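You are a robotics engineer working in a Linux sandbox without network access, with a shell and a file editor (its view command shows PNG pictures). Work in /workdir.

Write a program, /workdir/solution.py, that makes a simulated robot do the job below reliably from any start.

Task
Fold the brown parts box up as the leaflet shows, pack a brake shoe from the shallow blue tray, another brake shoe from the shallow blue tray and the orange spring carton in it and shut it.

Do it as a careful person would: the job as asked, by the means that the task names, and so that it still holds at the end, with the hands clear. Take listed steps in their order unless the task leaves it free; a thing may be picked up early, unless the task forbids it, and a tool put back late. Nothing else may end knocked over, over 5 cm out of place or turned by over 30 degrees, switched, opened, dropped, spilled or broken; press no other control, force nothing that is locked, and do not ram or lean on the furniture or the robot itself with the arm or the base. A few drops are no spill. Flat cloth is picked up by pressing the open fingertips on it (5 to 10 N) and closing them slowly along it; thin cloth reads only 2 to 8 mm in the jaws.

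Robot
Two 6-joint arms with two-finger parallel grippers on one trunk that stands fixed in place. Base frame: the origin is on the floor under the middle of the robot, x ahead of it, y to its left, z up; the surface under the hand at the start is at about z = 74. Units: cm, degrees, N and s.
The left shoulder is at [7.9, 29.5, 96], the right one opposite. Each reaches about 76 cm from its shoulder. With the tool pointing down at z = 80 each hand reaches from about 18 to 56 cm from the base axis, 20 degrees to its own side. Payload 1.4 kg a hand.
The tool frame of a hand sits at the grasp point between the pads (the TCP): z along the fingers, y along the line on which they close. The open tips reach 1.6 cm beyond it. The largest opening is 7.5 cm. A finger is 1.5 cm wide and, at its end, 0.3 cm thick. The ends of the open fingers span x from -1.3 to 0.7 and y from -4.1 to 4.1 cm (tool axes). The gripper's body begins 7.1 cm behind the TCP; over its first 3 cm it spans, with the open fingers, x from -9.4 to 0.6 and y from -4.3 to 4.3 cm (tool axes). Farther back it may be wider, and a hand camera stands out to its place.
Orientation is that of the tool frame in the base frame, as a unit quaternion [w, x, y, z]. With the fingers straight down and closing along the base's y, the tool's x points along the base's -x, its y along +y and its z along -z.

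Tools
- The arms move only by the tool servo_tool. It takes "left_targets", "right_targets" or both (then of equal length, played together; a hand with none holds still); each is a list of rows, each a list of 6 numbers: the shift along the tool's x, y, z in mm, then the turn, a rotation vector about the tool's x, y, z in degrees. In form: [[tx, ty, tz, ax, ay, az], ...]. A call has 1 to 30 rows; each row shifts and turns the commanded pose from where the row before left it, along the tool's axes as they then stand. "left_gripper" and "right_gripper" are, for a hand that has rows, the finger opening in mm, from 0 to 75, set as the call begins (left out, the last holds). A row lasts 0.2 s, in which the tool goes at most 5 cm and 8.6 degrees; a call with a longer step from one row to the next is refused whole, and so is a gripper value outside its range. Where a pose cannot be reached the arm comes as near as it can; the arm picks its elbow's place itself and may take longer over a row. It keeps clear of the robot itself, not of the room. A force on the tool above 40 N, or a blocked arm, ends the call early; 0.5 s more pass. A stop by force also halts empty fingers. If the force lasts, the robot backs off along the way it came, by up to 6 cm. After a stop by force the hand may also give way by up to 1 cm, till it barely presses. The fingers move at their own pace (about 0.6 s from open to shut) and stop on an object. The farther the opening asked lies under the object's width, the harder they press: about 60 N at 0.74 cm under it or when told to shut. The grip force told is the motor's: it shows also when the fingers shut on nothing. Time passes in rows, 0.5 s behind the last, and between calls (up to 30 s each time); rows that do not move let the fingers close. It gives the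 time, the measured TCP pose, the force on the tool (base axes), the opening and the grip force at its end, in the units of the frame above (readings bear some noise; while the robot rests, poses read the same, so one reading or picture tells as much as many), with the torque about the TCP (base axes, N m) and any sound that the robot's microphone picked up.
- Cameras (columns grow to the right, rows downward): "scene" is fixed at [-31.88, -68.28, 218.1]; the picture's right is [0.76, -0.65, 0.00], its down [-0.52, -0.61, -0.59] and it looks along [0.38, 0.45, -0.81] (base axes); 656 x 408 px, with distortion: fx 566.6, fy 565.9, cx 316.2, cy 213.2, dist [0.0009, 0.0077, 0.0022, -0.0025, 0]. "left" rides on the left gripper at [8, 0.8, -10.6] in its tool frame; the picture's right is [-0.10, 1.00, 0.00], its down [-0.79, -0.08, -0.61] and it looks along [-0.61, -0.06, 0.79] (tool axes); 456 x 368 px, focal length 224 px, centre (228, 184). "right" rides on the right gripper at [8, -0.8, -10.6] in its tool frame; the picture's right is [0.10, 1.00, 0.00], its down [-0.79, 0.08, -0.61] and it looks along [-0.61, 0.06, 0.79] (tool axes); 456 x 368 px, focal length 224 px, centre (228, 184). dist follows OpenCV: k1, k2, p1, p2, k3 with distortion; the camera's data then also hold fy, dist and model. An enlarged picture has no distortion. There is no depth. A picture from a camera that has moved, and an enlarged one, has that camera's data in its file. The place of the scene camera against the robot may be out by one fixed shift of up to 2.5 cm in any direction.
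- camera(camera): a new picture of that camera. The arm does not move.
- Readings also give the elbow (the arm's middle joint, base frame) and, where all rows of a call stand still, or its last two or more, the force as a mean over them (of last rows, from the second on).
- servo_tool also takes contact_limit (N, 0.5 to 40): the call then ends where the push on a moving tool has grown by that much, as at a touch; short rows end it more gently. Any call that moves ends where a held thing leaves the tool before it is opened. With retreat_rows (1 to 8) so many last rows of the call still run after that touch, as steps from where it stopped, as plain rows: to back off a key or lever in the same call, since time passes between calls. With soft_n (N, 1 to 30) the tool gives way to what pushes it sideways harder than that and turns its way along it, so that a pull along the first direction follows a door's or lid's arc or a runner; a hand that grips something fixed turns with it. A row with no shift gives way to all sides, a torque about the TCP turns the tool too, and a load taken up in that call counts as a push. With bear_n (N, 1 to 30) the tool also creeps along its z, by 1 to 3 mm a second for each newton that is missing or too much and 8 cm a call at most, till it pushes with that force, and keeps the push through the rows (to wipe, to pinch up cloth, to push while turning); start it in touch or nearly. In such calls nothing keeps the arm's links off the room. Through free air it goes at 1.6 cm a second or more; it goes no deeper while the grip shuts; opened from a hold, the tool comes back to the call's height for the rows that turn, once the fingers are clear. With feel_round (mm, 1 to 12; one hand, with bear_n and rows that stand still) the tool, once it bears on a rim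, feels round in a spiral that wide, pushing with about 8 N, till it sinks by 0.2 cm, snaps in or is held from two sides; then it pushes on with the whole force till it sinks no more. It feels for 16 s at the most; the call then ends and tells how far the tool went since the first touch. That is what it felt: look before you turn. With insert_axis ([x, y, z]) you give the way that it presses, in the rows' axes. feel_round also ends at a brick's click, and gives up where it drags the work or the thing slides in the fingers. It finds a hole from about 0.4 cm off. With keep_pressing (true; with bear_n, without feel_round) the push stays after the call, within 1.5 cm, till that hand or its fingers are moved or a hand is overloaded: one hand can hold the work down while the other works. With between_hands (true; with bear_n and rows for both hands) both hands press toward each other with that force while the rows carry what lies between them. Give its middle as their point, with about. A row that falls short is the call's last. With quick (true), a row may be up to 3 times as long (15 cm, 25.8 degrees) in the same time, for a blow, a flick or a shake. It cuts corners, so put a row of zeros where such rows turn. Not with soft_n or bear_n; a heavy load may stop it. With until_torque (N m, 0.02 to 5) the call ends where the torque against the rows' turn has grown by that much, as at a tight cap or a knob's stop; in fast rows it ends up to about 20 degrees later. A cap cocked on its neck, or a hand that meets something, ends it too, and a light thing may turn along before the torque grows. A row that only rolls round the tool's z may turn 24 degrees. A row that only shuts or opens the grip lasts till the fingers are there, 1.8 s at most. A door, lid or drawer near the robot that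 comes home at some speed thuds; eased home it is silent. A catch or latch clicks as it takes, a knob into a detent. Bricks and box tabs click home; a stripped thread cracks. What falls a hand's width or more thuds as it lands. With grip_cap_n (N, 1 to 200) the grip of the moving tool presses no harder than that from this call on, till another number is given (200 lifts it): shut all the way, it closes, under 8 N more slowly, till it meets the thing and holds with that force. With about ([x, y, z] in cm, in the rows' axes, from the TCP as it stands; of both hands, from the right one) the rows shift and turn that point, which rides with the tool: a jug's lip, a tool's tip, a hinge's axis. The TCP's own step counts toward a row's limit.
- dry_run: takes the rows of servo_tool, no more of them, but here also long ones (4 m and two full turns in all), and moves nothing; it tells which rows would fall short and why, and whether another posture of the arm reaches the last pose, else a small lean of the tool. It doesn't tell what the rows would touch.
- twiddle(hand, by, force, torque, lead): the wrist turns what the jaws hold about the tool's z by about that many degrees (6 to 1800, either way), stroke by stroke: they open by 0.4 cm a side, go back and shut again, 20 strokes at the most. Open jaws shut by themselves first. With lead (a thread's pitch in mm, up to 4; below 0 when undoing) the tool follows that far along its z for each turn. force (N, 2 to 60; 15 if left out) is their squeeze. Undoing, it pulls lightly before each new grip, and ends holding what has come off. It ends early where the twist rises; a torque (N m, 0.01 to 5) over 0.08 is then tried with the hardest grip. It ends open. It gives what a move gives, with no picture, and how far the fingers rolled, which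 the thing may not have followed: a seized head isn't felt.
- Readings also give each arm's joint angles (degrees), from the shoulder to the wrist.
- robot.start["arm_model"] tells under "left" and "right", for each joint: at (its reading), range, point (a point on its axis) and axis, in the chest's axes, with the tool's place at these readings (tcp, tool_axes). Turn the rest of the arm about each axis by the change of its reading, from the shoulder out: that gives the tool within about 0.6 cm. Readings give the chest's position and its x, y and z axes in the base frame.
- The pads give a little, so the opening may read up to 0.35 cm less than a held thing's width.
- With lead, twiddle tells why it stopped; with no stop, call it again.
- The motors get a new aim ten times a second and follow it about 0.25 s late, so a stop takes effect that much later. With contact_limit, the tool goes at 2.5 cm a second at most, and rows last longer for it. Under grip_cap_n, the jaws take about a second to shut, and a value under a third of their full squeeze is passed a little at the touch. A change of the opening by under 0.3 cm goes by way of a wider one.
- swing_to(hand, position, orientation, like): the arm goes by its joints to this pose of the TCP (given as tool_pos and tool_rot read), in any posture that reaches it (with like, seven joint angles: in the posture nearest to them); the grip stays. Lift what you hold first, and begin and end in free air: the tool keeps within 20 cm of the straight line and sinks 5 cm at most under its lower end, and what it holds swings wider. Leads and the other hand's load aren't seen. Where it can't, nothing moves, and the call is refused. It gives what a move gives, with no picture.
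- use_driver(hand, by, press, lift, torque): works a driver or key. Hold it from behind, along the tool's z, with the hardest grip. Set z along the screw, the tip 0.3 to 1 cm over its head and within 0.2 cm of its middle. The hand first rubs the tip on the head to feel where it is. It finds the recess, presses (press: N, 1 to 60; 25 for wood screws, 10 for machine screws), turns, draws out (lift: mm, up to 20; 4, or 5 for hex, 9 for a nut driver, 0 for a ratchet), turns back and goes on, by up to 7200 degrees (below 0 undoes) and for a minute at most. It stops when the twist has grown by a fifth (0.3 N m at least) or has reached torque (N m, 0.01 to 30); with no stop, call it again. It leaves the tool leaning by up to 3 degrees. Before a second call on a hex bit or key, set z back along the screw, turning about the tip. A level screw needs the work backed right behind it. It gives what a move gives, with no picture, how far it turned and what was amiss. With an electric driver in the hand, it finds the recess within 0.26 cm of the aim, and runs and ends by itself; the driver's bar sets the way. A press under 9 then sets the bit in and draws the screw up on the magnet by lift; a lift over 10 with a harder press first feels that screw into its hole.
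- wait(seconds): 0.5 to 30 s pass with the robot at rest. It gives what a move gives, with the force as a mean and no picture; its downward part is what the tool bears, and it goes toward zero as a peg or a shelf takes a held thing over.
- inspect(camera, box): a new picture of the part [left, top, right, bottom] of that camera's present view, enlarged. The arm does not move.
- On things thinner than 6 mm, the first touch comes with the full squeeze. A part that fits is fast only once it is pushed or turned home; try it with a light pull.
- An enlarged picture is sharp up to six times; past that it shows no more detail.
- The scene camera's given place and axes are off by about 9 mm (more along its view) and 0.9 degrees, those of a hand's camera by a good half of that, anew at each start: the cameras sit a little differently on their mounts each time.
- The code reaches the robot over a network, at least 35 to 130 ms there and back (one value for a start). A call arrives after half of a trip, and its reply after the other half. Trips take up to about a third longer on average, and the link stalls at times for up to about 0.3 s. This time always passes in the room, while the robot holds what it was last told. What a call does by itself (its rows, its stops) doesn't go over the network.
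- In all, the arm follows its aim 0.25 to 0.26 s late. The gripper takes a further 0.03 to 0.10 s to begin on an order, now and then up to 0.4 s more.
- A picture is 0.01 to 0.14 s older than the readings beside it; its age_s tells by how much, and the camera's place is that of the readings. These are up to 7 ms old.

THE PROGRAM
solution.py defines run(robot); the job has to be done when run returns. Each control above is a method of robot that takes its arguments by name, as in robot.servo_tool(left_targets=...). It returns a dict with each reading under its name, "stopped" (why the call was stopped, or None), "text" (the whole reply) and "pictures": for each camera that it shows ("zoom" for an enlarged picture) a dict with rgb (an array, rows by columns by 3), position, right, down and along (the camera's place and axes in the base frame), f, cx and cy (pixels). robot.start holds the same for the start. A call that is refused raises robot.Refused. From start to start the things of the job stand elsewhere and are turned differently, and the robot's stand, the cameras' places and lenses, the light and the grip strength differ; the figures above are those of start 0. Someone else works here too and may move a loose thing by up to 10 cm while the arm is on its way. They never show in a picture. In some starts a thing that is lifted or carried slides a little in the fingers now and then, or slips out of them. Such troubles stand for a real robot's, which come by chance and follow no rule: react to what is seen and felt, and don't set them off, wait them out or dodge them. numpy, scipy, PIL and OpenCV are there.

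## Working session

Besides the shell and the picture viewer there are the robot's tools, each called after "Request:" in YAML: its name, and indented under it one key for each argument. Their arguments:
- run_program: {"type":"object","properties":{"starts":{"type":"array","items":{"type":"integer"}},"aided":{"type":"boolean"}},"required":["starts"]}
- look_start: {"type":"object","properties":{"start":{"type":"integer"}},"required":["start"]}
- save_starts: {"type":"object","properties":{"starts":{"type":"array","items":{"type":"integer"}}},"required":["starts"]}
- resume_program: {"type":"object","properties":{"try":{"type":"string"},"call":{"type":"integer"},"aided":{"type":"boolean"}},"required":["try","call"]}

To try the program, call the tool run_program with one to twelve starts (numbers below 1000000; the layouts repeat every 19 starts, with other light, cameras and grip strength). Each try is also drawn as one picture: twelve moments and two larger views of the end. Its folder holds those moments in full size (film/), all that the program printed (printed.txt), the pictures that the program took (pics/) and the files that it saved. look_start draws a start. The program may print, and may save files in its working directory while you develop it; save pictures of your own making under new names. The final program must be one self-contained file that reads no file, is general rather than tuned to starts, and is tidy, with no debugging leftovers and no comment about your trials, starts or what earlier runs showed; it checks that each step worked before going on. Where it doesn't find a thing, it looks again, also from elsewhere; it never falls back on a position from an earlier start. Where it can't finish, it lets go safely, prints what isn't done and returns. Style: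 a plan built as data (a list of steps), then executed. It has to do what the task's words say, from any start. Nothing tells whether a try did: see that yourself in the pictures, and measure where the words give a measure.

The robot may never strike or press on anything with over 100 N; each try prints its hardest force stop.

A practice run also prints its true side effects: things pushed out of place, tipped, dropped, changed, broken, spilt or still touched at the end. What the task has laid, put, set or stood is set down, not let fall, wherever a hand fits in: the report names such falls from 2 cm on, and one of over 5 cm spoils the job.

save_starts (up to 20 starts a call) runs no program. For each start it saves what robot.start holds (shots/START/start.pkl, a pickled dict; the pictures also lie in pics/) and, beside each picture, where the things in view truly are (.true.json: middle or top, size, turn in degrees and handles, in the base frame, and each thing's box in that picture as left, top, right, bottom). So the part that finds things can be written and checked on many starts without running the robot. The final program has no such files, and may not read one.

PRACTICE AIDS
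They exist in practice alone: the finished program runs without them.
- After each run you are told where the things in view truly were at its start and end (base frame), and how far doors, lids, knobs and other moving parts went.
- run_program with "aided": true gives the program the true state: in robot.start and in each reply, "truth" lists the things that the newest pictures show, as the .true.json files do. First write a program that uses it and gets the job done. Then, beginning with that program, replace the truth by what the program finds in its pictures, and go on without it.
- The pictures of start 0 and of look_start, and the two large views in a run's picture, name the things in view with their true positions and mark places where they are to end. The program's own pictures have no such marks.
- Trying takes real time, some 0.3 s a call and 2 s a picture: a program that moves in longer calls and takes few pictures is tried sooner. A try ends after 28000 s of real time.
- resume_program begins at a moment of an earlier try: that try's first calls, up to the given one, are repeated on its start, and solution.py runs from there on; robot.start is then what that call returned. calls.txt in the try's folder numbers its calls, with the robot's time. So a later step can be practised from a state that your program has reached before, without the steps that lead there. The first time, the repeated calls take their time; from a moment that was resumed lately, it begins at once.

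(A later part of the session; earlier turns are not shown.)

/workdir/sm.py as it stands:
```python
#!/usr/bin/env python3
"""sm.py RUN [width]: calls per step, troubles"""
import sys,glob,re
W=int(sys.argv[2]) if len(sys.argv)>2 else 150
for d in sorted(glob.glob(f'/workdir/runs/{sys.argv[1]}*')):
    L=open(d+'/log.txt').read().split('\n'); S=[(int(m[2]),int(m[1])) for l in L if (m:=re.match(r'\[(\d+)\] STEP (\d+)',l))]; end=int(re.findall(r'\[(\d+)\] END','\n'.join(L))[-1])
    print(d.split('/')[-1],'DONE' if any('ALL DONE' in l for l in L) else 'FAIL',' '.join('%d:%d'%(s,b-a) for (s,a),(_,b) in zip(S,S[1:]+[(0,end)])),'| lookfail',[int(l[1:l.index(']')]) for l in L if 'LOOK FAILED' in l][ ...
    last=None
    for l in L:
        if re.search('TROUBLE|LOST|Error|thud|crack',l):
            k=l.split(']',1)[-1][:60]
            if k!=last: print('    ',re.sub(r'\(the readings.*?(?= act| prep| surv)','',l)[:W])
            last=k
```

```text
truly, parts that move: brown parts box left front ear turns from 90 (shut) to 0 (open) degrees: -0 at the start, -36.6 to 134.8 on the way, 89.6 at the end; brown parts box left side turns from 90 (shut) to 0 (open) degrees: 0 at the start, 0 to 150.2 on the way, 89.6 at the end; brown parts box front wall turns from 90 (shut) to 0 (open) degrees: -0 at the start, -2.7 to 90.6 on the way, 89.5 at the end; brown parts box wall top turns from 90 (shut) to 0 (open) degrees: -0 at the start, -0.6 to 82.7 on the way, 82.1 at the end; brown parts box inner wall turns from 90 (shut) to 0 (open) degrees: -0 at the start, -0.1 to 125.3 on the way, 97.1 at the end; brown parts box left back ear turns from 90 (shut) to 0 (open) degrees: 0 at the start, -37.1 to 147.3 on the way, 89.7 at the end; brown parts box right front ear turns from 90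 (shut) to 0 (open) degrees: -0 at the start, -47.5 to 147.3 on the way, 89.6 at the end; brown parts box back wall turns from 90 (shut) to 0 (open) degrees: -0 at the start, -1.6 to 90.5 on the way, 87.7 at the end

start 100: the program ran to its end; ended at 1287 s after 640 calls; force stops 0; side effects: none; picture: runs/100_start100/film.png
truly, at the start (base frame, cm): brown parts box middle [27.2, 23.4, 74.1], turned -19.0 degrees; brake shoe middle [32.3, -13.5, 75.4], turned 70.0 degrees; brown parts box inside top [27.3, 23.6, 74.3], turned -19.0 degrees; brake shoe middle [41.0, -17.2, 75.4], turned 63.0 degrees; orange spring carton middle [49.8, -20.9, 75.4], turned 63.0 degrees; brown parts box right side middle [38.8, 19.5, 74.1], turned to 0.0 degrees (shut 90.0, open 0.0); brown parts box right front ear middle [35.0, 8.4, 74.1], turned to -0.0 degrees (shut 90.0, open 0.0); brown parts box front wall middle [23.5, 12.3, 74.1], turned to -0.0 degrees (shut 90.0, open 0.0); brown parts box right back ear middle [42.5, 30.6, 74.1], turned to 0.0 degrees (shut 90.0, open 0.0); brown parts box back wall middle [31.0, 34.5, 74.1], turned to -0.0 degrees (shut 90.0, open 0.0); shallow blue tray middle [41.0, -17.2, 74.5], turned 67.0 degrees; brown parts box wall top middle [22.6, 9.6, 74.1], turned to -0.0 degrees (shut 90.0, open 0.0); brown parts box inner wall middle [21.6, 6.9, 74.1], turned to 0.0 degrees (shut 90.0, open 0.0); brown parts box left back ear middle [19.4, 38.4, 74.1], turned to 0.0 degrees (shut 90.0, open 0.0); brown parts box right lid wing middle [45.3, 41.9, 74.1], turned to 0.0 degrees (shut 90.0, open 0.0); brown parts box lid middle [34.5, 45.2, 74.1], turned to 0.0 degrees (shut 90.0, open 0.0)
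truly, at the end (base frame, cm): brown parts box middle [34.0, 14.5, 74.1], turned -2.0 degrees; brown parts box inside top [34.0, 14.7, 74.3], turned -2.0 degrees; brown parts box back wall middle [34.4, 23.7, 76.7], turned to 87.6 degrees (shut 90.0, open 0.0); brown parts box lid middle [34.0, 15.2, 78.9], turned to 94.5 degrees (shut 90.0, open 0.0); shallow blue tray middle [41.0, -17.2, 74.5], turned 67.0 degrees; brown parts box left lid wing middle [24.8, 15.3, 76.9], turned to 89.5 degrees (shut 90.0, open 0.0); brown parts box right side middle [43.6, 14.1, 76.7], turned to 89.6 degrees (shut 90.0, open 0.0); brown parts box left side middle [24.3, 14.9, 76.7], turned to 89.6 degrees (shut 90.0, open 0.0); brown parts box wall top middle [33.6, 5.6, 79.3], turned to 87.7 degrees (shut 90.0, open 0.0); brown parts box front wall middle [33.6, 5.3, 76.7], turned to 89.4 degrees (shut 90.0, open 0.0); brown parts box inner wall middle [33.6, 6.0, 76.8], turned to 91.5 degrees (shut 90.0, open 0.0); brown parts box left front ear middle [26.9, 5.9, 76.7], turned to 89.6 degrees (shut 90.0, open 0.0); box leaflet middle [67.2, 21.2, 87.3], turned -95.0 degrees; green t-shirt middle [30.5, -48.3, 79.3], its own corners (two of the hem, then the upper outer ends) [[37.1, -47.4, 74.6], [35.9, -44.8, 74.5], [39.2, -48.5, 74.5], [32.7, -37.7, 79.8]], the middle of its top edge [27.3, -44.6, 84.7], 11% lying open; large white tub middle [43.5, -49.0, 78.2], turned -90.0 degrees
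truly, parts that move: brown parts box right side turns from 90 (shut) to 0 (open) degrees: 0 at the start, 0 to 153 on the way, 89.6 at the end; brown parts box right front ear turns from 90 (shut) to 0 (open) degrees: -0 at the start, -47.8 to 147.7 on the way, 89.6 at the end; brown parts box front wall turns from 90 (shut) to 0 (open) degrees: -0 at the start, -2.4 to 90.6 on the way, 89.4 at the end; brown parts box right back ear turns from 90 (shut) to 0 (open) degrees: 0 at the start, -48.2 to 148.3 on the way, 89.5 at the end; brown parts box back wall turns from 90 (shut) to 0 (open) degrees: -0 at the start, -1.7 to 90.5 on the way, 87.6 at the end; brown parts box wall top turns from 90 (shut) to 0 (open) degrees: -0 at the start, -0.6 to 89.8 on the way, 87.7 at the end; brown parts box inner wall turns from 90 (shut) to 0 (open) degrees: 0 at the start, -0.1 to 126.3 on the way, 91.5 at the end; brown parts box left back ear turns from 90 (shut) to 0 (open) degrees: 0 at the start, -36.7 to 146.9 on the way, 89.6 at the end

start 101: the program ran to its end; ended at 1313 s after 675 calls; force stops 0; side effects: none; picture: runs/100_start101/film.png
truly, at the start (base frame, cm): brown parts box middle [35.8, 14.8, 74.1], turned 21.0 degrees; brake shoe middle [31.6, -23.0, 75.4], turned -96.0 degrees; brown parts box inside top [35.7, 15.0, 74.3], turned 21.0 degrees; brake shoe middle [41.1, -23.3, 75.4], turned -89.0 degrees; orange spring carton middle [22.2, -22.6, 75.4], turned -96.0 degrees; shallow blue tray middle [31.7, -23.0, 74.5], turned -92.0 degrees; brown parts box left side middle [24.4, 10.5, 74.1], turned to 0.0 degrees (shut 90.0, open 0.0); brown parts box front wall middle [40.0, 3.9, 74.1], turned to -0.0 degrees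 (shut 90.0, open 0.0); brown parts box left front ear middle [28.6, -0.5, 74.1], turned to -0.0 degrees (shut 90.0, open 0.0); brown parts box wall top middle [41.0, 1.2, 74.1], turned to -0.0 degrees (shut 90.0, open 0.0); brown parts box inner wall middle [42.0, -1.5, 74.1], turned to -0.0 degrees (shut 90.0, open 0.0); brown parts box back wall middle [31.6, 25.8, 74.1], turned to -0.0 degrees (shut 90.0, open 0.0); brown parts box left back ear middle [20.2, 21.4, 74.1], turned to 0.0 degrees (shut 90.0, open 0.0); brown parts box right side middle [47.2, 19.2, 74.1], turned to 0.0 degrees (shut 90.0, open 0.0); brown parts box right front ear middle [51.4, 8.2, 74.1], turned to -0.0 degrees (shut 90.0, open 0.0); brown parts box right back ear middle [43.0, 30.1, 74.1], turned to 0.0 degrees (shut 90.0, open 0.0)
truly, at the end (base frame, cm): brown parts box middle [34.6, 14.4, 74.1], turned -3.0 degrees; brown parts box inside top [34.6, 14.6, 74.3], turned -3.0 degrees; brown parts box back wall middle [35.0, 23.7, 76.7], turned to 87.6 degrees (shut 90.0, open 0.0); brown parts box lid middle [34.6, 15.2, 78.9], turned to 94.5 degrees (shut 90.0, open 0.0); shallow blue tray middle [31.6, -23.0, 74.5], turned -92.0 degrees; brown parts box left lid wing middle [25.4, 15.3, 76.9], turned to 89.2 degrees (shut 90.0, open 0.0); brown parts box wall top middle [34.2, 5.6, 79.3], turned to 85.4 degrees (shut 90.0, open 0.0); brown parts box right side middle [44.3, 14.0, 76.7], turned to 89.6 degrees (shut 90.0, open 0.0); brown parts box left side middle [24.9, 14.9, 76.7], turned to 89.6 degrees (shut 90.0, open 0.0); brown parts box front wall middle [34.2, 5.3, 76.7], turned to 89.5 degrees (shut 90.0, open 0.0); brown parts box inner wall middle [34.2, 6.0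, 76.8], turned to 93.8 degrees (shut 90.0, open 0.0); brown parts box left front ear middle [27.5, 5.9, 76.7], turned to 89.6 degrees (shut 90.0, open 0.0); brown parts box right front ear middle [40.9, 5.3, 76.7], turned to 89.6 degrees (shut 90.0, open 0.0); box leaflet middle [68.7, 7.1, 87.3], turned -83.0 degrees
truly, parts that move: brown parts box left side turns from 90 (shut) to 0 (open) degrees: 0 at the start, 0 to 150.4 on the way, 89.6 at the end; brown parts box front wall turns from 90 (shut) to 0 (open) degrees: -0 at the start, -0.6 to 90.7 on the way, 89.5 at the end; brown parts box left front ear turns from 90 (shut) to 0 (open) degrees: -0 at the start, -37.8 to 133 on the way, 89.6 at the end; brown parts box wall top turns from 90 (shut) to 0 (open) degrees: -0 at the start, -0.5 to 86.6 on the way, 85.4 at the end; brown parts box inner wall turns from 90 (shut) to 0 (open) degrees: -0 at the start, -0 to 123.6 on the way, 93.8 at the end; brown parts box back wall turns from 90 (shut) to 0 (open) degrees: -0 at the start, -1.8 to 90.5 on the way, 87.6 at the end; brown parts box left back ear turns from 90 (shut) to 0 (open) degrees: 0 at the start, -38.2 to 147.4 on the way, 89.6 at the end; brown parts box right side turns from 90 (shut) to 0 (open) degrees: 0 at the start, 0 to 152.9 on the way, 89.6 at the end

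start 102: the program ran to its end; ended at 1209 s after 599 calls; force stops 0; side effects: none; picture: runs/100_start102/film.png
truly, at the start (base frame, cm): brown parts box middle [30.8, 20.2, 74.1], turned 7.0 degrees; brake shoe middle [37.7, -17.6, 75.4], turned -86.0 degrees; brown parts box inside top [30.8, 20.4, 74.3], turned 7.0 degrees; brake shoe middle [47.1, -16.2, 75.4], turned -79.0 degrees; orange spring carton middle [28.4, -18.9, 75.4], turned -86.0 degrees; shallow blue tray middle [37.8, -17.6, 74.5], turned -82.0 degrees; brown parts box front wall middle [32.4, 8.6, 74.1], turned to -0.0 degrees (shut 90.0, open 0.0); brown parts box wall top middle [32.8, 5.7, 74.1], turned to -0.0 degrees (shut 90.0, open 0.0); brown parts box inner wall middle [33.1, 2.9, 74.1], turned to -0.0 degrees (shut 90.0, open 0.0); brown parts box left front ear middle [20.3, 7.0, 74.1], turned to -0.0 degrees (shut 90.0, open 0.0); brown parts box left side middle [18.7, 18.6, 74.1], turned to 0.0 degrees (shut 90.0, open 0.0); brown parts box right front ear middle [44.5, 10.2, 74.1], turned to -0.0 degrees (shut 90.0, open 0.0); brown parts box right side middle [43.0, 21.8, 74.1], turned to 0.0 degrees (shut 90.0, open 0.0); brown parts box back wall middle [29.3, 31.9, 74.1], turned to -0.0 degrees (shut 90.0, open 0.0); brown parts box left back ear middle [17.2, 30.2, 74.1], turned to 0.0 degrees (shut 90.0, open 0.0); brown parts box right back ear middle [41.4, 33.4, 74.1], turned to 0.0 degrees (shut 90.0, open 0.0)
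truly, at the end (base frame, cm): brown parts box middle [34.3, 14.8, 74.1], turned -3.0 degrees; brown parts box inside top [34.3, 14.9, 74.3], turned -3.0 degrees; brown parts box back wall middle [34.8, 24.0, 76.7], turned to 87.7 degrees (shut 90.0, open 0.0); brown parts box lid middle [34.3, 15.5, 78.9], turned to 94.5 degrees (shut 90.0, open 0.0); shallow blue tray middle [37.8, -17.6, 74.5], turned -82.0 degrees; brown parts box left lid wing middle [25.1, 15.7, 76.9], turned to 89.0 degrees (shut 90.0, open 0.0); brown parts box left side middle [24.6, 15.3, 76.7], turned to 89.6 degrees (shut 90.0, open 0.0); brown parts box right side middle [43.9, 14.2, 76.7], turned to 89.6 degrees (shut 90.0, open 0.0); brown parts box wall top middle [33.8, 5.9, 79.3], turned to 86.5 degrees (shut 90.0, open 0.0); brown parts box front wall middle [33.8, 5.6, 76.7], turned to 89.4 degrees (shut 90.0, open 0.0); brown parts box inner wall middle [33.8, 6.3, 76.8], turned to 92.7 degrees (shut 90.0, open 0.0); brown parts box left front ear middle [27.1, 6.3, 76.7], turned to 89.6 degrees (shut 90.0, open 0.0); brown parts box lid flap middle [33.8, 6.8, 76.5], turned to 85.2 degrees (shut 90.0, open 0.0); box leaflet middle [62.7, 23.5, 87.3], turned -85.0 degrees; green t-shirt middle [30.5, -53.3, 79.3], its own corners (two of the hem, then the upper outer ends) [[37.1, -52.4, 74.6], [35.9, -49.8, 74.5], [39.2, -53.5, 74.5], [32.7, -42.7, 79.8]], the middle of its top edge [27.3, -49.6, 84.7], 11% lying open
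truly, parts that move: brown parts box front wall turns from 90 (shut) to 0 (open) degrees: -0 at the start, -4.2 to 90.6 on the way, 89.4 at the end; brown parts box wall top turns from 90 (shut) to 0 (open) degrees: -0 at the start, -0.8 to 87.6 on the way, 86.5 at the end; brown parts box inner wall turns from 90 (shut) to 0 (open) degrees: -0 at the start, -0 to 124.5 on the way, 92.7 at the end; brown parts box left front ear turns from 90 (shut) to 0 (open) degrees: -0 at the start, -35.1 to 132.3 on the way, 89.6 at the end; brown parts box left side turns from 90 (shut) to 0 (open) degrees: 0 at the start, 0 to 149.8 on the way, 89.6 at the end; brown parts box right front ear turns from 90 (shut) to 0 (open) degrees: -0 at the start, -47.9 to 147.9 on the way, 89.6 at the end; brown parts box right side turns from 90 (shut) to 0 (open) degrees: 0 at the start, 0 to 153.1 on the way, 89.6 at the end; brown parts box back wall turns from 90 (shut) to 0 (open) degrees: -0 at the start, -1.8 to 90.5 on the way, 87.7 at the end

start 104: the program ran to its end; ended at 1336 s after 680 calls; force stops 1, the hardest at 40 N; side effects: none; picture: runs/100_start104/film.png
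truly, at the start (base frame, cm): brown parts box middle [33.6, 25.6, 74.1], turned 12.0 degrees; brake shoe middle [45.1, -12.4, 75.4], turned -81.0 degrees; brown parts box inside top [33.6, 25.8, 74.3], turned 12.0 degrees; brake shoe middle [35.7, -13.5, 75.4], turned -88.0 degrees; orange spring carton middle [26.3, -14.5, 75.4], turned -88.0 degrees; green t-shirt middle [30.5, -48.3, 79.3], its own corners (two of the hem, then the upper outer ends) [[37.1, -47.4, 74.6], [35.9, -44.8, 74.5], [39.2, -48.5, 74.5], [32.7, -37.7, 79.8]], the middle of its top edge [27.3, -44.6, 84.7], 11% lying open; large white tub middle [43.5, -49.0, 78.2], turned -90.0 degrees; red t-shirt middle [54.3, -48.4, 79.3], its own corners (two of the hem, then the upper outer ends) [[53.4, -41.9, 74.6], [50.8, -43.1, 74.5], [54.5, -39.8, 74.5], [43.7, -46.3, 79.8]], the middle of its top edge [50.6, -51.7, 84.7], 11% lying open; brown parts box front wall middle [36.1, 14.2, 74.1], turned to -0.0 degrees (shut 90.0, open 0.0); brown parts box left front ear middle [24.2, 11.5, 74.1], turned to -0.0 degrees (shut 90.0, open 0.0); brown parts box wall top middle [36.8, 11.4, 74.1], turned to -0.0 degrees (shut 90.0, open 0.0); brown parts box left side middle [21.7, 23.0, 74.1], turned to 0.0 degrees (shut 90.0, open 0.0); brown parts box inner wall middle [37.4, 8.6, 74.1], turned to -0.0 degrees (shut 90.0, open 0.0); brown parts box right front ear middle [48.1, 16.8, 74.1], turned to -0.0 degrees (shut 90.0, open 0.0); brown parts box right side middle [45.6, 28.3, 74.1], turned to 0.0 degrees (shut 90.0, open 0.0); brown parts box back wall middle [31.1, 37.1, 74.1], turned to -0.0 degrees (shut 90.0, open 0.0)
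truly, at the end (base frame, cm): brown parts box middle [35.5, 13.7, 74.1], turned -4.0 degrees; brown parts box inside top [35.5, 13.8, 74.3], turned -4.0 degrees; brown parts box back wall middle [36.1, 22.9, 76.7], turned to 87.6 degrees (shut 90.0, open 0.0); brown parts box lid middle [35.5, 14.4, 78.9], turned to 94.5 degrees (shut 90.0, open 0.0); shallow blue tray middle [35.7, -13.5, 74.5], turned -84.0 degrees; brown parts box left lid wing middle [26.3, 14.7, 76.9], turned to 88.8 degrees (shut 90.0, open 0.0); brown parts box left side middle [25.8, 14.3, 76.7], turned to 89.6 degrees (shut 90.0, open 0.0); brown parts box right side middle [45.1, 13.1, 76.7], turned to 89.6 degrees (shut 90.0, open 0.0); brown parts box wall top middle [34.9, 4.8, 79.3], turned to 81.9 degrees (shut 90.0, open 0.0); box leaflet middle [61.9, 29.7, 87.3], turned -91.0 degrees; brown parts box front wall middle [34.9, 4.5, 76.7], turned to 89.5 degrees (shut 90.0, open 0.0); brown parts box inner wall middle [35.0, 5.2, 76.8], turned to 97.6 degrees (shut 90.0, open 0.0); brown parts box left front ear middle [28.2, 5.2, 76.7], turned to 89.6 degrees (shut 90.0, open 0.0); green t-shirt middle [30.5, -48.3, 79.3], its own corners (two of the hem, then the upper outer ends) [[37.1, -47.4, 74.6], [35.9, -44.8, 74.5], [39.2, -48.5, 74.5], [32.7, -37.7, 79.8]], the middle of its top edge [27.3, -44.6, 84.7], 11% lying open; large white tub middle [43.5, -49.0, 78.2], turned -90.0 degrees; red t-shirt middle [54.3, -48.4, 79.3], its own corners (two of the hem, then the upper outer ends) [[53.4, -41.9, 74.6], [50.8, -43.1, 74.5], [54.5, -39.8, 74.5], [43.7, -46.3, 79.8]], the middle of its top edge [50.6, -51.7, 84.7], 11% lying open
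truly, parts that move: brown parts box front wall turns from 90 (shut) to 0 (open) degrees: -0 at the start, -0.9 to 90.6 on the way, 89.5 at the end; brown parts box left front ear turns from 90 (shut) to 0 (open) degrees: -0 at the start, -35.3 to 133.8 on the way, 89.6 at the end; brown parts box wall top turns from 90 (shut) to 0 (open) degrees: -0 at the start, -0.5 to 83.3 on the way, 81.9 at the end; brown parts box left side turns from 90 (shut) to 0 (open) degrees: 0 at the start, 0 to 149.9 on the way, 89.6 at the end; brown parts box inner wall turns from 90 (shut) to 0 (open) degrees: -0 at the start, -0 to 124.2 on the way, 97.6 at the end; brown parts box right front ear turns from 90 (shut) to 0 (open) degrees: -0 at the start, -49.1 to 146.9 on the way, 89.6 at the end; brown parts box right side turns from 90 (shut) to 0 (open) degrees: 0 at the start, 0 to 153.4 on the way, 89.6 at the end; brown parts box back wall turns from 90 (shut) to 0 (open) degrees: -0 at the start, -0.8 to 90.5 on the way, 87.6 at the end

start 105: the program ran to its end; ended at 1355 s after 710 calls; force stops 1, the hardest at 40 N; side effects: none; picture: runs/100_start105/film.png
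truly, at the start (base frame, cm): brown parts box middle [30.0, 10.1, 74.1], turned 13.0 degrees; brake shoe middle [37.7, -29.0, 75.4], turned -97.0 degrees; brown parts box inside top [30.0, 10.3, 74.3], turned 13.0 degrees; brake shoe middle [47.2, -29.5, 75.4], turned -90.0 degrees; orange spring carton middle [28.2, -28.5, 75.4], turned -97.0 degrees; shallow blue tray middle [37.7, -29.0, 74.5], turned -93.0 degrees; brown parts box front wall middle [32.6, -1.4, 74.1], turned to -0.0 degrees (shut 90.0, open 0.0); brown parts box left side middle [18.1, 7.4, 74.1], turned to 0.0 degrees (shut 90.0, open 0.0); brown parts box wall top middle [33.3, -4.2, 74.1], turned to -0.0 degrees (shut 90.0, open 0.0); brown parts box left front ear middle [20.7, -4.1, 74.1], turned to -0.0 degrees (shut 90.0, open 0.0); brown parts box inner wall middle [33.9, -6.9, 74.1], turned to -0.0 degrees (shut 90.0, open 0.0); brown parts box back wall middle [27.4, 21.5, 74.1], turned to -0.0 degrees (shut 90.0, open 0.0); brown parts box right side middle [41.9, 12.8, 74.1], turned to 0.0 degrees (shut 90.0, open 0.0); brown parts box left back ear middle [15.5, 18.8, 74.1], turned to 0.0 degrees (shut 90.0, open 0.0); brown parts box right front ear middle [44.5, 1.3, 74.1], turned to -0.0 degrees (shut 90.0, open 0.0); brown parts box right back ear middle [39.3, 24.2, 74.1], turned to 0.0 degrees (shut 90.0, open 0.0)
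truly, at the end (base frame, cm): brown parts box middle [35.4, 13.9, 74.1], turned -3.0 degrees; brown parts box inside top [35.4, 14.1, 74.3], turned -3.0 degrees; brown parts box back wall middle [35.9, 23.2, 76.7], turned to 87.7 degrees (shut 90.0, open 0.0); brown parts box lid middle [35.4, 14.6, 78.9], turned to 94.5 degrees (shut 90.0, open 0.0); brown parts box left side middle [25.7, 14.5, 76.7], turned to 89.6 degrees (shut 90.0, open 0.0); brown parts box wall top middle [34.9, 5.1, 79.3], turned to 82.4 degrees (shut 90.0, open 0.0); brown parts box right side middle [45.0, 13.4, 76.7], turned to 89.6 degrees (shut 90.0, open 0.0); brown parts box front wall middle [34.9, 4.8, 76.7], turned to 89.5 degrees (shut 90.0, open 0.0); shallow blue tray middle [37.7, -29.0, 74.5], turned -93.0 degrees; brown parts box inner wall middle [34.9, 5.5, 76.8], turned to 96.7 degrees (shut 90.0, open 0.0); brown parts box left front ear middle [28.2, 5.5, 76.7], turned to 89.6 degrees (shut 90.0, open 0.0); box leaflet middle [66.8, 5.4, 87.3], turned -71.0 degrees
truly, parts that move: brown parts box front wall turns from 90 (shut) to 0 (open) degrees: -0 at the start, -0.7 to 90.6 on the way, 89.5 at the end; brown parts box left side turns from 90 (shut) to 0 (open) degrees: 0 at the start, 0 to 150.4 on the way, 89.6 at the end; brown parts box wall top turns from 90 (shut) to 0 (open) degrees: -0 at the start, -0.7 to 83.3 on the way, 82.4 at the end; brown parts box left front ear turns from 90 (shut) to 0 (open) degrees: -0 at the start, -37.7 to 133.8 on the way, 89.6 at the end; brown parts box inner wall turns from 90 (shut) to 0 (open) degrees: -0 at the start, -0 to 124.5 on the way, 96.7 at the end; brown parts box back wall turns from 90 (shut) to 0 (open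) degrees: -0 at the start, -1.8 to 90.5 on the way, 87.7 at the end; brown parts box right side turns from 90 (shut) to 0 (open) degrees: 0 at the start, 0 to 152.9 on the way, 89.6 at the end; brown parts box left back ear turns from 90 (shut) to 0 (open) degrees: 0 at the start, -38.2 to 147.5 on the way, 89.7 at the end

start 107: the program ran to its end; ended at 1247 s after 644 calls; force stops 0; side effects: none; picture: runs/100_start107/film.png
truly, at the start (base frame, cm): brown parts box middle [33.1, 17.9, 74.1], turned -4.0 degrees; brake shoe middle [37.2, -21.4, 75.4], turned 109.0 degrees; brown parts box inside top [33.1, 18.1, 74.3], turned -4.0 degrees; brake shoe middle [46.3, -18.7, 75.4], turned 102.0 degrees; orange spring carton middle [55.4, -16.1, 75.4], turned 102.0 degrees; brown parts box front wall middle [32.4, 6.2, 74.1], turned to -0.0 degrees (shut 90.0, open 0.0); brown parts box wall top middle [32.2, 3.3, 74.1], turned to -0.0 degrees (shut 90.0, open 0.0); shallow blue tray middle [46.3, -18.7, 74.5], turned 106.0 degrees; brown parts box inner wall middle [32.0, 0.5, 74.1], turned to -0.0 degrees (shut 90.0, open 0.0); brown parts box left front ear middle [20.2, 7.0, 74.1], turned to -0.0 degrees (shut 90.0, open 0.0); brown parts box left side middle [20.9, 18.7, 74.1], turned to 0.0 degrees (shut 90.0, open 0.0); brown parts box right front ear middle [44.5, 5.4, 74.1], turned to -0.0 degrees (shut 90.0, open 0.0); brown parts box right side middle [45.3, 17.1, 74.1], turned to 0.0 degrees (shut 90.0, open 0.0); brown parts box back wall middle [33.9, 29.6, 74.1], turned to -0.0 degrees (shut 90.0, open 0.0); brown parts box left back ear middle [21.7, 30.4, 74.1], turned to 0.0 degrees (shut 90.0, open 0.0);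 brown parts box right back ear middle [46.1, 28.8, 74.1], turned to 0.0 degrees (shut 90.0, open 0.0)
truly, at the end (base frame, cm): brown parts box middle [34.3, 14.5, 74.1], turned -3.0 degrees; brown parts box inside top [34.3, 14.7, 74.3], turned -3.0 degrees; brown parts box back wall middle [34.8, 23.8, 76.7], turned to 87.6 degrees (shut 90.0, open 0.0); brown parts box lid middle [34.4, 15.2, 78.9], turned to 94.5 degrees (shut 90.0, open 0.0); brown parts box left lid wing middle [25.2, 15.4, 76.9], turned to 89.3 degrees (shut 90.0, open 0.0); brown parts box left side middle [24.7, 15.0, 76.7], turned to 89.6 degrees (shut 90.0, open 0.0); brown parts box right side middle [44.0, 14.1, 76.7], turned to 89.7 degrees (shut 90.0, open 0.0); brown parts box wall top middle [33.9, 5.7, 79.3], turned to 86.9 degrees (shut 90.0, open 0.0); brown parts box front wall middle [33.9, 5.4, 76.7], turned to 89.4 degrees (shut 90.0, open 0.0); shallow blue tray middle [46.3, -18.7, 74.5], turned 106.0 degrees; brown parts box inner wall middle [33.9, 6.1, 76.8], turned to 92.3 degrees (shut 90.0, open 0.0); brown parts box left front ear middle [27.2, 6.0, 76.7], turned to 89.6 degrees (shut 90.0, open 0.0); box leaflet middle [68.2, 20.9, 87.3], turned -79.0 degrees; green t-shirt middle [35.5, -53.3, 79.3], its own corners (two of the hem, then the upper outer ends) [[42.1, -52.4, 74.6], [40.9, -49.8, 74.5], [44.2, -53.5, 74.5], [37.7, -42.7, 79.8]], the middle of its top edge [32.3, -49.6, 84.7], 11% lying open
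truly, parts that move: brown parts box front wall turns from 90 (shut) to 0 (open) degrees: -0 at the start, -1.7 to 90.6 on the way, 89.4 at the end; brown parts box wall top turns from 90 (shut) to 0 (open) degrees: -0 at the start, -0.9 to 88.3 on the way, 86.9 at the end; brown parts box inner wall turns from 90 (shut) to 0 (open) degrees: -0 at the start, -0.1 to 124.3 on the way, 92.3 at the end; brown parts box left front ear turns from 90 (shut) to 0 (open) degrees: -0 at the start, -37.3 to 133.3 on the way, 89.6 at the end; brown parts box left side turns from 90 (shut) to 0 (open) degrees: 0 at the start, 0 to 150.3 on the way, 89.6 at the end; brown parts box right front ear turns from 90 (shut) to 0 (open) degrees: -0 at the start, -48.6 to 147.8 on the way, 89.6 at the end; brown parts box right side turns from 90 (shut) to 0 (open) degrees: 0 at the start, 0 to 153.3 on the way, 89.7 at the end; brown parts box back wall turns from 90 (shut) to 0 (open) degrees: -0 at the start, -1.7 to 90.5 on the way, 87.6 at the end

start 108: the program ran to its end; ended at 1300 s after 652 calls; force stops 0; side effects: none; picture: runs/100_start108/film.png
truly, at the start (base frame, cm): brown parts box middle [28.9, 23.2, 74.1], turned -20.0 degrees; brake shoe middle [47.2, -15.1, 75.4], turned -97.0 degrees; brown parts box inside top [29.0, 23.3, 74.3], turned -20.0 degrees; brake shoe middle [37.8, -13.5, 75.4], turned -104.0 degrees; orange spring carton middle [28.5, -11.9, 75.4], turned -104.0 degrees; shallow blue tray middle [37.9, -13.5, 74.5], turned -100.0 degrees; brown parts box right side middle [40.4, 19.0, 74.1], turned to 0.0 degrees (shut 90.0, open 0.0); brown parts box right front ear middle [36.3, 7.9, 74.1], turned to -0.0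 degrees (shut 90.0, open 0.0); brown parts box front wall middle [24.9, 12.2, 74.1], turned to -0.0 degrees (shut 90.0, open 0.0); brown parts box wall top middle [23.9, 9.4, 74.1], turned to -0.0 degrees (shut 90.0, open 0.0); brown parts box right back ear middle [44.4, 29.9, 74.1], turned to 0.0 degrees (shut 90.0, open 0.0); brown parts box inner wall middle [22.9, 6.8, 74.1], turned to -0.0 degrees (shut 90.0, open 0.0); brown parts box back wall middle [32.9, 34.2, 74.1], turned to -0.0 degrees (shut 90.0, open 0.0); brown parts box left side middle [17.4, 27.4, 74.1], turned to 0.0 degrees (shut 90.0, open 0.0); brown parts box left back ear middle [21.5, 38.3, 74.1], turned to 0.0 degrees (shut 90.0, open 0.0); box leaflet middle [65.7, 25.0, 87.3], turned -96.0 degrees
truly, at the end (base frame, cm): brown parts box middle [33.2, 14.3, 74.1], turned -4.0 degrees; brown parts box inside top [33.2, 14.5, 74.3], turned -4.0 degrees; brown parts box back wall middle [33.8, 23.6, 76.7], turned to 87.6 degrees (shut 90.0, open 0.0); brown parts box lid middle [33.3, 15.0, 78.9], turned to 94.5 degrees (shut 90.0, open 0.0); shallow blue tray middle [37.9, -13.5, 74.5], turned -100.0 degrees; brown parts box left lid wing middle [24.0, 15.4, 76.9], turned to 89.1 degrees (shut 90.0, open 0.0); brown parts box right side middle [42.9, 13.7, 76.7], turned to 89.6 degrees (shut 90.0, open 0.0); brown parts box wall top middle [32.6, 5.5, 79.3], turned to 88.3 degrees (shut 90.0, open 0.0); brown parts box left side middle [23.6, 14.9, 76.7], turned to 89.6 degrees (shut 90.0, open 0.0); brown parts box front wall middle [32.6, 5.2, 76.7], turned to 89.4 degrees (shut 90.0, open 0.0); brown parts box inner wall middle [32.7, 5.9, 76.8], turned to 90.9 degrees (shut 90.0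, open 0.0); brown parts box left front ear middle [25.9, 5.9, 76.7], turned to 89.6 degrees (shut 90.0, open 0.0); box leaflet middle [65.7, 25.0, 87.3], turned -96.0 degrees; green t-shirt middle [30.5, -48.3, 79.3], its own corners (two of the hem, then the upper outer ends) [[37.1, -47.4, 74.6], [35.9, -44.8, 74.5], [39.2, -48.5, 74.5], [32.7, -37.7, 79.8]], the middle of its top edge [27.3, -44.6, 84.7], 11% lying open; large white tub middle [43.5, -49.0, 78.2], turned -90.0 degrees
truly, parts that move: brown parts box right side turns from 90 (shut) to 0 (open) degrees: 0 at the start, 0 to 152.5 on the way, 89.6 at the end; brown parts box right front ear turns from 90 (shut) to 0 (open) degrees: -0 at the start, -45.7 to 147.7 on the way, 89.6 at the end; brown parts box front wall turns from 90 (shut) to 0 (open) degrees: -0 at the start, -2.9 to 90.6 on the way, 89.4 at the end; brown parts box wall top turns from 90 (shut) to 0 (open) degrees: -0 at the start, -1.4 to 90.1 on the way, 88.3 at the end; brown parts box right back ear turns from 90 (shut) to 0 (open) degrees: 0 at the start, -46.1 to 148 on the way, 89.5 at the end; brown parts box inner wall turns from 90 (shut) to 0 (open) degrees: -0 at the start, -0 to 123.5 on the way, 90.9 at the end; brown parts box back wall turns from 90 (shut) to 0 (open) degrees: -0 at the start, -1 to 90.5 on the way, 87.6 at the end; brown parts box left side turns from 90 (shut) to 0 (open) degrees: 0 at the start, -0.2 to 149.7 on the way, 89.6 at the end

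start 109: the program ran to its end; ended at 93 s after 70 calls; force stops 0; side effects: none; picture: runs/100_start109/film.png
truly, at the start (base frame, cm): brown parts box middle [25.9, 13.6, 74.1], turned -1.0 degrees; brake shoe middle [33.3, -22.2, 75.4], turned -84.0 degrees; brown parts box inside top [25.9, 13.8, 74.3], turned -1.0 degrees; brake shoe middle [42.7, -20.5, 75.4], turned -77.0 degrees; orange spring carton middle [24.0, -23.9, 75.4], turned -84.0 degrees; brown parts box right side middle [38.1, 13.4, 74.1], turned to 0.0 degrees (shut 90.0, open 0.0); shallow blue tray middle [33.4, -22.2, 74.5], turned -80.0 degrees; brown parts box front wall middle [25.8, 1.9, 74.1], turned to -0.0 degrees (shut 90.0, open 0.0); brown parts box right front ear middle [38.0, 1.7, 74.1], turned to -0.0 degrees (shut 90.0, open 0.0); brown parts box back wall middle [26.1, 25.3, 74.1], turned to -0.0 degrees (shut 90.0, open 0.0); brown parts box right back ear middle [38.3, 25.1, 74.1], turned to 0.0 degrees (shut 90.0, open 0.0); brown parts box wall top middle [25.7, -1.0, 74.1], turned to -0.0 degrees (shut 90.0, open 0.0); brown parts box inner wall middle [25.7, -3.9, 74.1], turned to -0.0 degrees (shut 90.0, open 0.0); brown parts box left side middle [13.7, 13.8, 74.1], turned to -0.0 degrees (shut 90.0, open 0.0); brown parts box left front ear middle [13.6, 2.0, 74.1], turned to -0.0 degrees (shut 90.0, open 0.0); brown parts box left back ear middle [13.9, 25.4, 74.1], turned to 0.0 degrees (shut 90.0, open 0.0)
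truly, at the end (base frame, cm): brown parts box middle [25.9, 13.6, 74.1], turned -1.0 degrees; brake shoe middle [33.3, -22.2, 75.4], turned -84.0 degrees; brown parts box inside top [25.9, 13.8, 74.3], turned -1.0 degrees; brake shoe middle [42.7, -20.5, 75.4], turned -77.0 degrees; orange spring carton middle [24.0, -23.9, 75.4], turned -84.0 degrees; brown parts box back wall middle [26.1, 25.3, 74.1], turned to -0.0 degrees (shut 90.0, open 0.0); brown parts box left back ear middle [13.9, 25.4, 74.1], turned to 0.0 degrees (shut 90.0, open 0.0); shallow blue tray middle [33.4, -22.2, 74.5], turned -80.0 degrees; brown parts box left side middle [13.7, 13.8, 74.1], turned to -0.0 degrees (shut 90.0, open 0.0); brown parts box lid middle [26.2, 36.5, 74.1], turned to 0.0 degrees (shut 90.0, open 0.0); brown parts box left lid wing middle [15.0, 37.0, 74.1], turned to 0.0 degrees (shut 90.0, open 0.0); brown parts box inner wall middle [25.7, -3.9, 74.1], turned to -0.0 degrees (shut 90.0, open 0.0); brown parts box wall top middle [25.7, -1.0, 74.1], turned to -0.0 degrees (shut 90.0, open 0.0); brown parts box right back ear middle [38.3, 25.1, 74.1], turned to 0.0 degrees (shut 90.0, open 0.0); brown parts box front wall middle [25.8, 1.9, 74.1], turned to -0.0 degrees (shut 90.0, open 0.0); brown parts box right front ear middle [38.0, 1.7, 74.1], turned to -0.0 degrees (shut 90.0, open 0.0)
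truly, parts that move: brown parts box right side turns from 90 (shut) to 0 (open) degrees: 0 at the start, 0 to 0 on the way, 0 at the end; brown parts box front wall turns from 90 (shut) to 0 (open) degrees: -0 at the start, -0 to -0 on the way, -0 at the end; brown parts box right front ear turns from 90 (shut) to 0 (open) degrees: -0 at the start, -0 to -0 on the way, -0 at the end; brown parts box back wall turns from 90 (shut) to 0 (open) degrees: -0 at the start, -0 to -0 on the way, -0 at the end; brown parts box right back ear turns from 90 (shut) to 0 (open) degrees: 0 at the start, 0 to 0 on the way, 0 at the end; brown parts box wall top turns from 90 (shut) to 0 (open) degrees: -0 at the start, -0 to -0 on the way, -0 at the end; brown parts box inner wall turns from 90 (shut) to 0 (open) degrees: -0 at the start, -0 to -0 on the way, -0 at the end; brown parts box left side turns from 90 (shut) to 0 (open) degrees: -0 at the start, -0 to -0 on the way, -0 at the end

start 112: the program ran to its end; ended at 549 s after 297 calls; force stops 1, the hardest at 40 N; side effects: none; picture: runs/100_start112/film.png
truly, at the start (base frame, cm): brown parts box middle [37.9, 22.6, 74.1], turned 8.0 degrees; brake shoe middle [48.4, -15.6, 75.4], turned -87.0 degrees; brown parts box inside top [37.9, 22.8, 74.3], turned 8.0 degrees; brake shoe middle [38.9, -15.7, 75.4], turned -94.0 degrees; orange spring carton middle [29.5, -15.8, 75.4], turned -94.0 degrees; brown parts box left side middle [25.8, 21.0, 74.1], turned to 0.0 degrees (shut 90.0, open 0.0); brown parts box front wall middle [39.6, 11.0, 74.1], turned to -0.0 degrees (shut 90.0, open 0.0); brown parts box wall top middle [40.0, 8.2, 74.1], turned to -0.0 degrees (shut 90.0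, open 0.0); brown parts box left front ear middle [27.5, 9.3, 74.1], turned to -0.0 degrees (shut 90.0, open 0.0); brown parts box back wall middle [36.3, 34.3, 74.1], turned to -0.0 degrees (shut 90.0, open 0.0); brown parts box inner wall middle [40.4, 5.4, 74.1], turned to -0.0 degrees (shut 90.0, open 0.0); brown parts box right side middle [50.0, 24.3, 74.1], turned to 0.0 degrees (shut 90.0, open 0.0); brown parts box left back ear middle [24.3, 32.5, 74.1], turned to 0.0 degrees (shut 90.0, open 0.0); shallow blue tray middle [39.0, -15.7, 74.5], turned -90.0 degrees; brown parts box right front ear middle [51.7, 12.7, 74.1], turned to -0.0 degrees (shut 90.0, open 0.0); brown parts box right back ear middle [48.4, 35.9, 74.1], turned to 0.0 degrees (shut 90.0, open 0.0)
truly, at the end (base frame, cm): brown parts box middle [39.0, 23.4, 74.1], turned -2.0 degrees; brake shoe middle [48.4, -15.6, 75.4], turned -87.0 degrees; brown parts box inside top [39.0, 23.6, 74.3], turned -2.0 degrees; brake shoe middle [38.9, -15.7, 75.4], turned -94.0 degrees; orange spring carton middle [29.5, -15.8, 75.4], turned -94.0 degrees; brown parts box left front ear middle [29.1, 12.1, 76.8], turned to 12.7 degrees (shut 90.0, open 0.0); brown parts box wall top middle [38.4, 8.8, 74.2], turned to -0.5 degrees (shut 90.0, open 0.0); brown parts box front wall middle [38.6, 11.7, 74.2], turned to 0.1 degrees (shut 90.0, open 0.0); brown parts box inner wall middle [38.3, 6.1, 75.0], turned to 20.3 degrees (shut 90.0, open 0.0); brown parts box left back ear middle [32.0, 32.7, 77.2], turned to 86.2 degrees (shut 90.0, open 0.0); brown parts box right back ear middle [46.3, 32.1, 76.9], turned to 86.4 degrees (shut 90.0, open 0.0); brown parts box left side middle [28.9, 23.8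, 76.7], turned to 79.5 degrees (shut 90.0, open 0.0); brown parts box back wall middle [39.4, 35.1, 74.1], turned to -0.0 degrees (shut 90.0, open 0.0); brown parts box right side middle [48.8, 23.0, 76.7], turned to 85.9 degrees (shut 90.0, open 0.0); brown parts box right front ear middle [45.6, 14.1, 76.9], turned to 85.9 degrees (shut 90.0, open 0.0); brown parts box lid middle [39.8, 46.3, 74.1], turned to 0.0 degrees (shut 90.0, open 0.0)
truly, parts that move: brown parts box left side turns from 90 (shut) to 0 (open) degrees: 0 at the start, 0 to 149.9 on the way, 79.5 at the end; brown parts box front wall turns from 90 (shut) to 0 (open) degrees: -0 at the start, -3.4 to 1.5 on the way, 0.1 at the end; brown parts box wall top turns from 90 (shut) to 0 (open) degrees: -0 at the start, -0.6 to 6.9 on the way, -0.5 at the end; brown parts box left front ear turns from 90 (shut) to 0 (open) degrees: -0 at the start, -35.4 to 32.6 on the way, 12.7 at the end; brown parts box back wall turns from 90 (shut) to 0 (open) degrees: -0 at the start, -0.2 to 1.1 on the way, -0 at the end; brown parts box inner wall turns from 90 (shut) to 0 (open) degrees: -0 at the start, -0 to 45.7 on the way, 20.3 at the end; brown parts box right side turns from 90 (shut) to 0 (open) degrees: 0 at the start, 0 to 153.6 on the way, 85.9 at the end; brown parts box left back ear turns from 90 (shut) to 0 (open) degrees: 0 at the start, -35.9 to 147.4 on the way, 86.2 at the end
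```

```bash
cd /workdir; ./sm.py 100 170
```

```text
100_start100 DONE 0:5 1:25 2:58 3:56 4:59 5:22 6:17 7:14 8:10 9:19 10:25 11:41 12:57 13:56 14:31 15:47 16:21 17:21 18:21 19:35 | lookfail []
100_start101 DONE 0:5 1:23 2:44 3:56 4:59 5:22 6:17 7:14 8:9 9:19 10:25 11:41 12:85 13:90 14:31 15:29 16:21 17:23 18:27 19:35 | lookfail []
100_start102 DONE 0:5 1:25 2:44 3:56 4:33 5:22 6:17 7:14 8:9 9:19 10:25 11:41 12:57 13:44 14:31 15:39 16:41 17:21 18:21 19:35 | lookfail []
100_start104 DONE 0:5 1:25 2:43 3:74 4:42 5:22 6:17 7:14 8:9 9:19 10:25 11:44 12:104 13:73 14:31 15:29 16:21 17:21 18:27 19:35 | lookfail [321, 321]
     [378] TROUBLE the left arm was halted: stopped in row 1 (left hand): the force on the tool passed its limit at 40 N  act:1124>stroke:1019>move:277 [39.5 20.2  1.2] t0 RS?
100_start105 DONE 0:5 1:25 2:63 3:95 4:45 5:22 6:17 7:14 8:9 9:19 10:25 11:50 12:86 13:73 14:31 15:29 16:23 17:23 18:21 19:35 | lookfail [11, 11]
     [134] TROUBLE the left arm was halted: stopped in row 4 (left hand): the force on the tool passed its limit at 40 N  act:1124>stroke:1022>move:277 [37.9 22.1 -0.8] t0 RS=
100_start107 DONE 0:5 1:23 2:44 3:87 4:60 5:22 6:17 7:14 8:9 9:19 10:25 11:44 12:57 13:56 14:31 15:27 16:22 17:24 18:23 19:35 | lookfail []
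100_start108 DONE 0:5 1:23 2:58 3:98 4:33 5:22 6:17 7:13 8:9 9:19 10:25 11:41 12:57 13:74 14:31 15:29 16:21 17:21 18:21 19:35 | lookfail []
100_start109 FAIL 0:5 1:65 | lookfail [11, 11, 28, 28, 45, 45, 62, 62]
     [14] TROUBLE the left arm was halted: row 7 (row 7: the arm would meet the robot's body; short by 0.5 cm and 2.0 degrees) act:958>travel:293>move:277 [25.9 13.6 -0.6] t0 
     [31] TROUBLE the left arm was halted: row 10 (row 10: the arm would meet the robot's body; short by 1.0 cm and 3.0 degrees) act:958>travel:293>move:277 [25.9 13.6 -0.6] t
     [65] TROUBLE the left arm was halted: row 7 (row 7: the arm would meet the robot's body; short by 0.6 cm and 2.0 degrees) act:958>travel:293>move:277 [25.9 13.6 -0.6] t0 
100_start112 FAIL 0:5 1:25 2:44 3:56 4:42 5:20 6:17 7:14 8:9 9:19 10:35 | lookfail []
     [263] TROUBLE the right arm was halted: stopped in row 2 (left hand): the force on the tool passed its limit at 40 N  act:1185>move:277 [39.  23.4 -2.1] t0 RS=86 LS=80 rf
     [270] TROUBLE the right arm was halted: row 1 (row 1: joint 6 at its end (1 is at the shoulder); short by 3.1 cm and 2.0 degrees) survey:865>watch:836>travel:293>move:277
100_start96 DONE 0:5 1:25 2:44 3:84 4:42 5:20 6:17 7:14 8:9 9:19 10:25 11:41 12:57 13:44 14:31 15:39 16:21 17:21 18:21 19:35 | lookfail [504]
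100_start98 DONE 0:5 1:23 2:44 3:74 4:42 5:22 6:17 7:14 8:9 9:19 10:25 11:44 12:57 13:67 14:31 15:27 16:23 17:25 18:21 19:35 | lookfail []
     [425] TROUBLE the left arm was halted: stopped in row 2 (left hand): the force on the tool passed its limit at 40 N  act:1124>stroke:1026>move:277 [35.7 20.  -0.2] t0 RS=
100_start99 DONE 0:5 1:23 2:44 3:70 4:54 5:20 6:17 7:14 8:9 9:19 10:25 11:44 12:69 13:56 14:31 15:27 16:42 17:24 18:23 19:35 | lookfail []
     [159] TROUBLE the left arm was halted: stopped in row 6 (left hand): the force on the tool passed its limit at 40 N  act:1124>stroke:1025>move:277 [36.3 22.7 -0.9] t0 RS=
```

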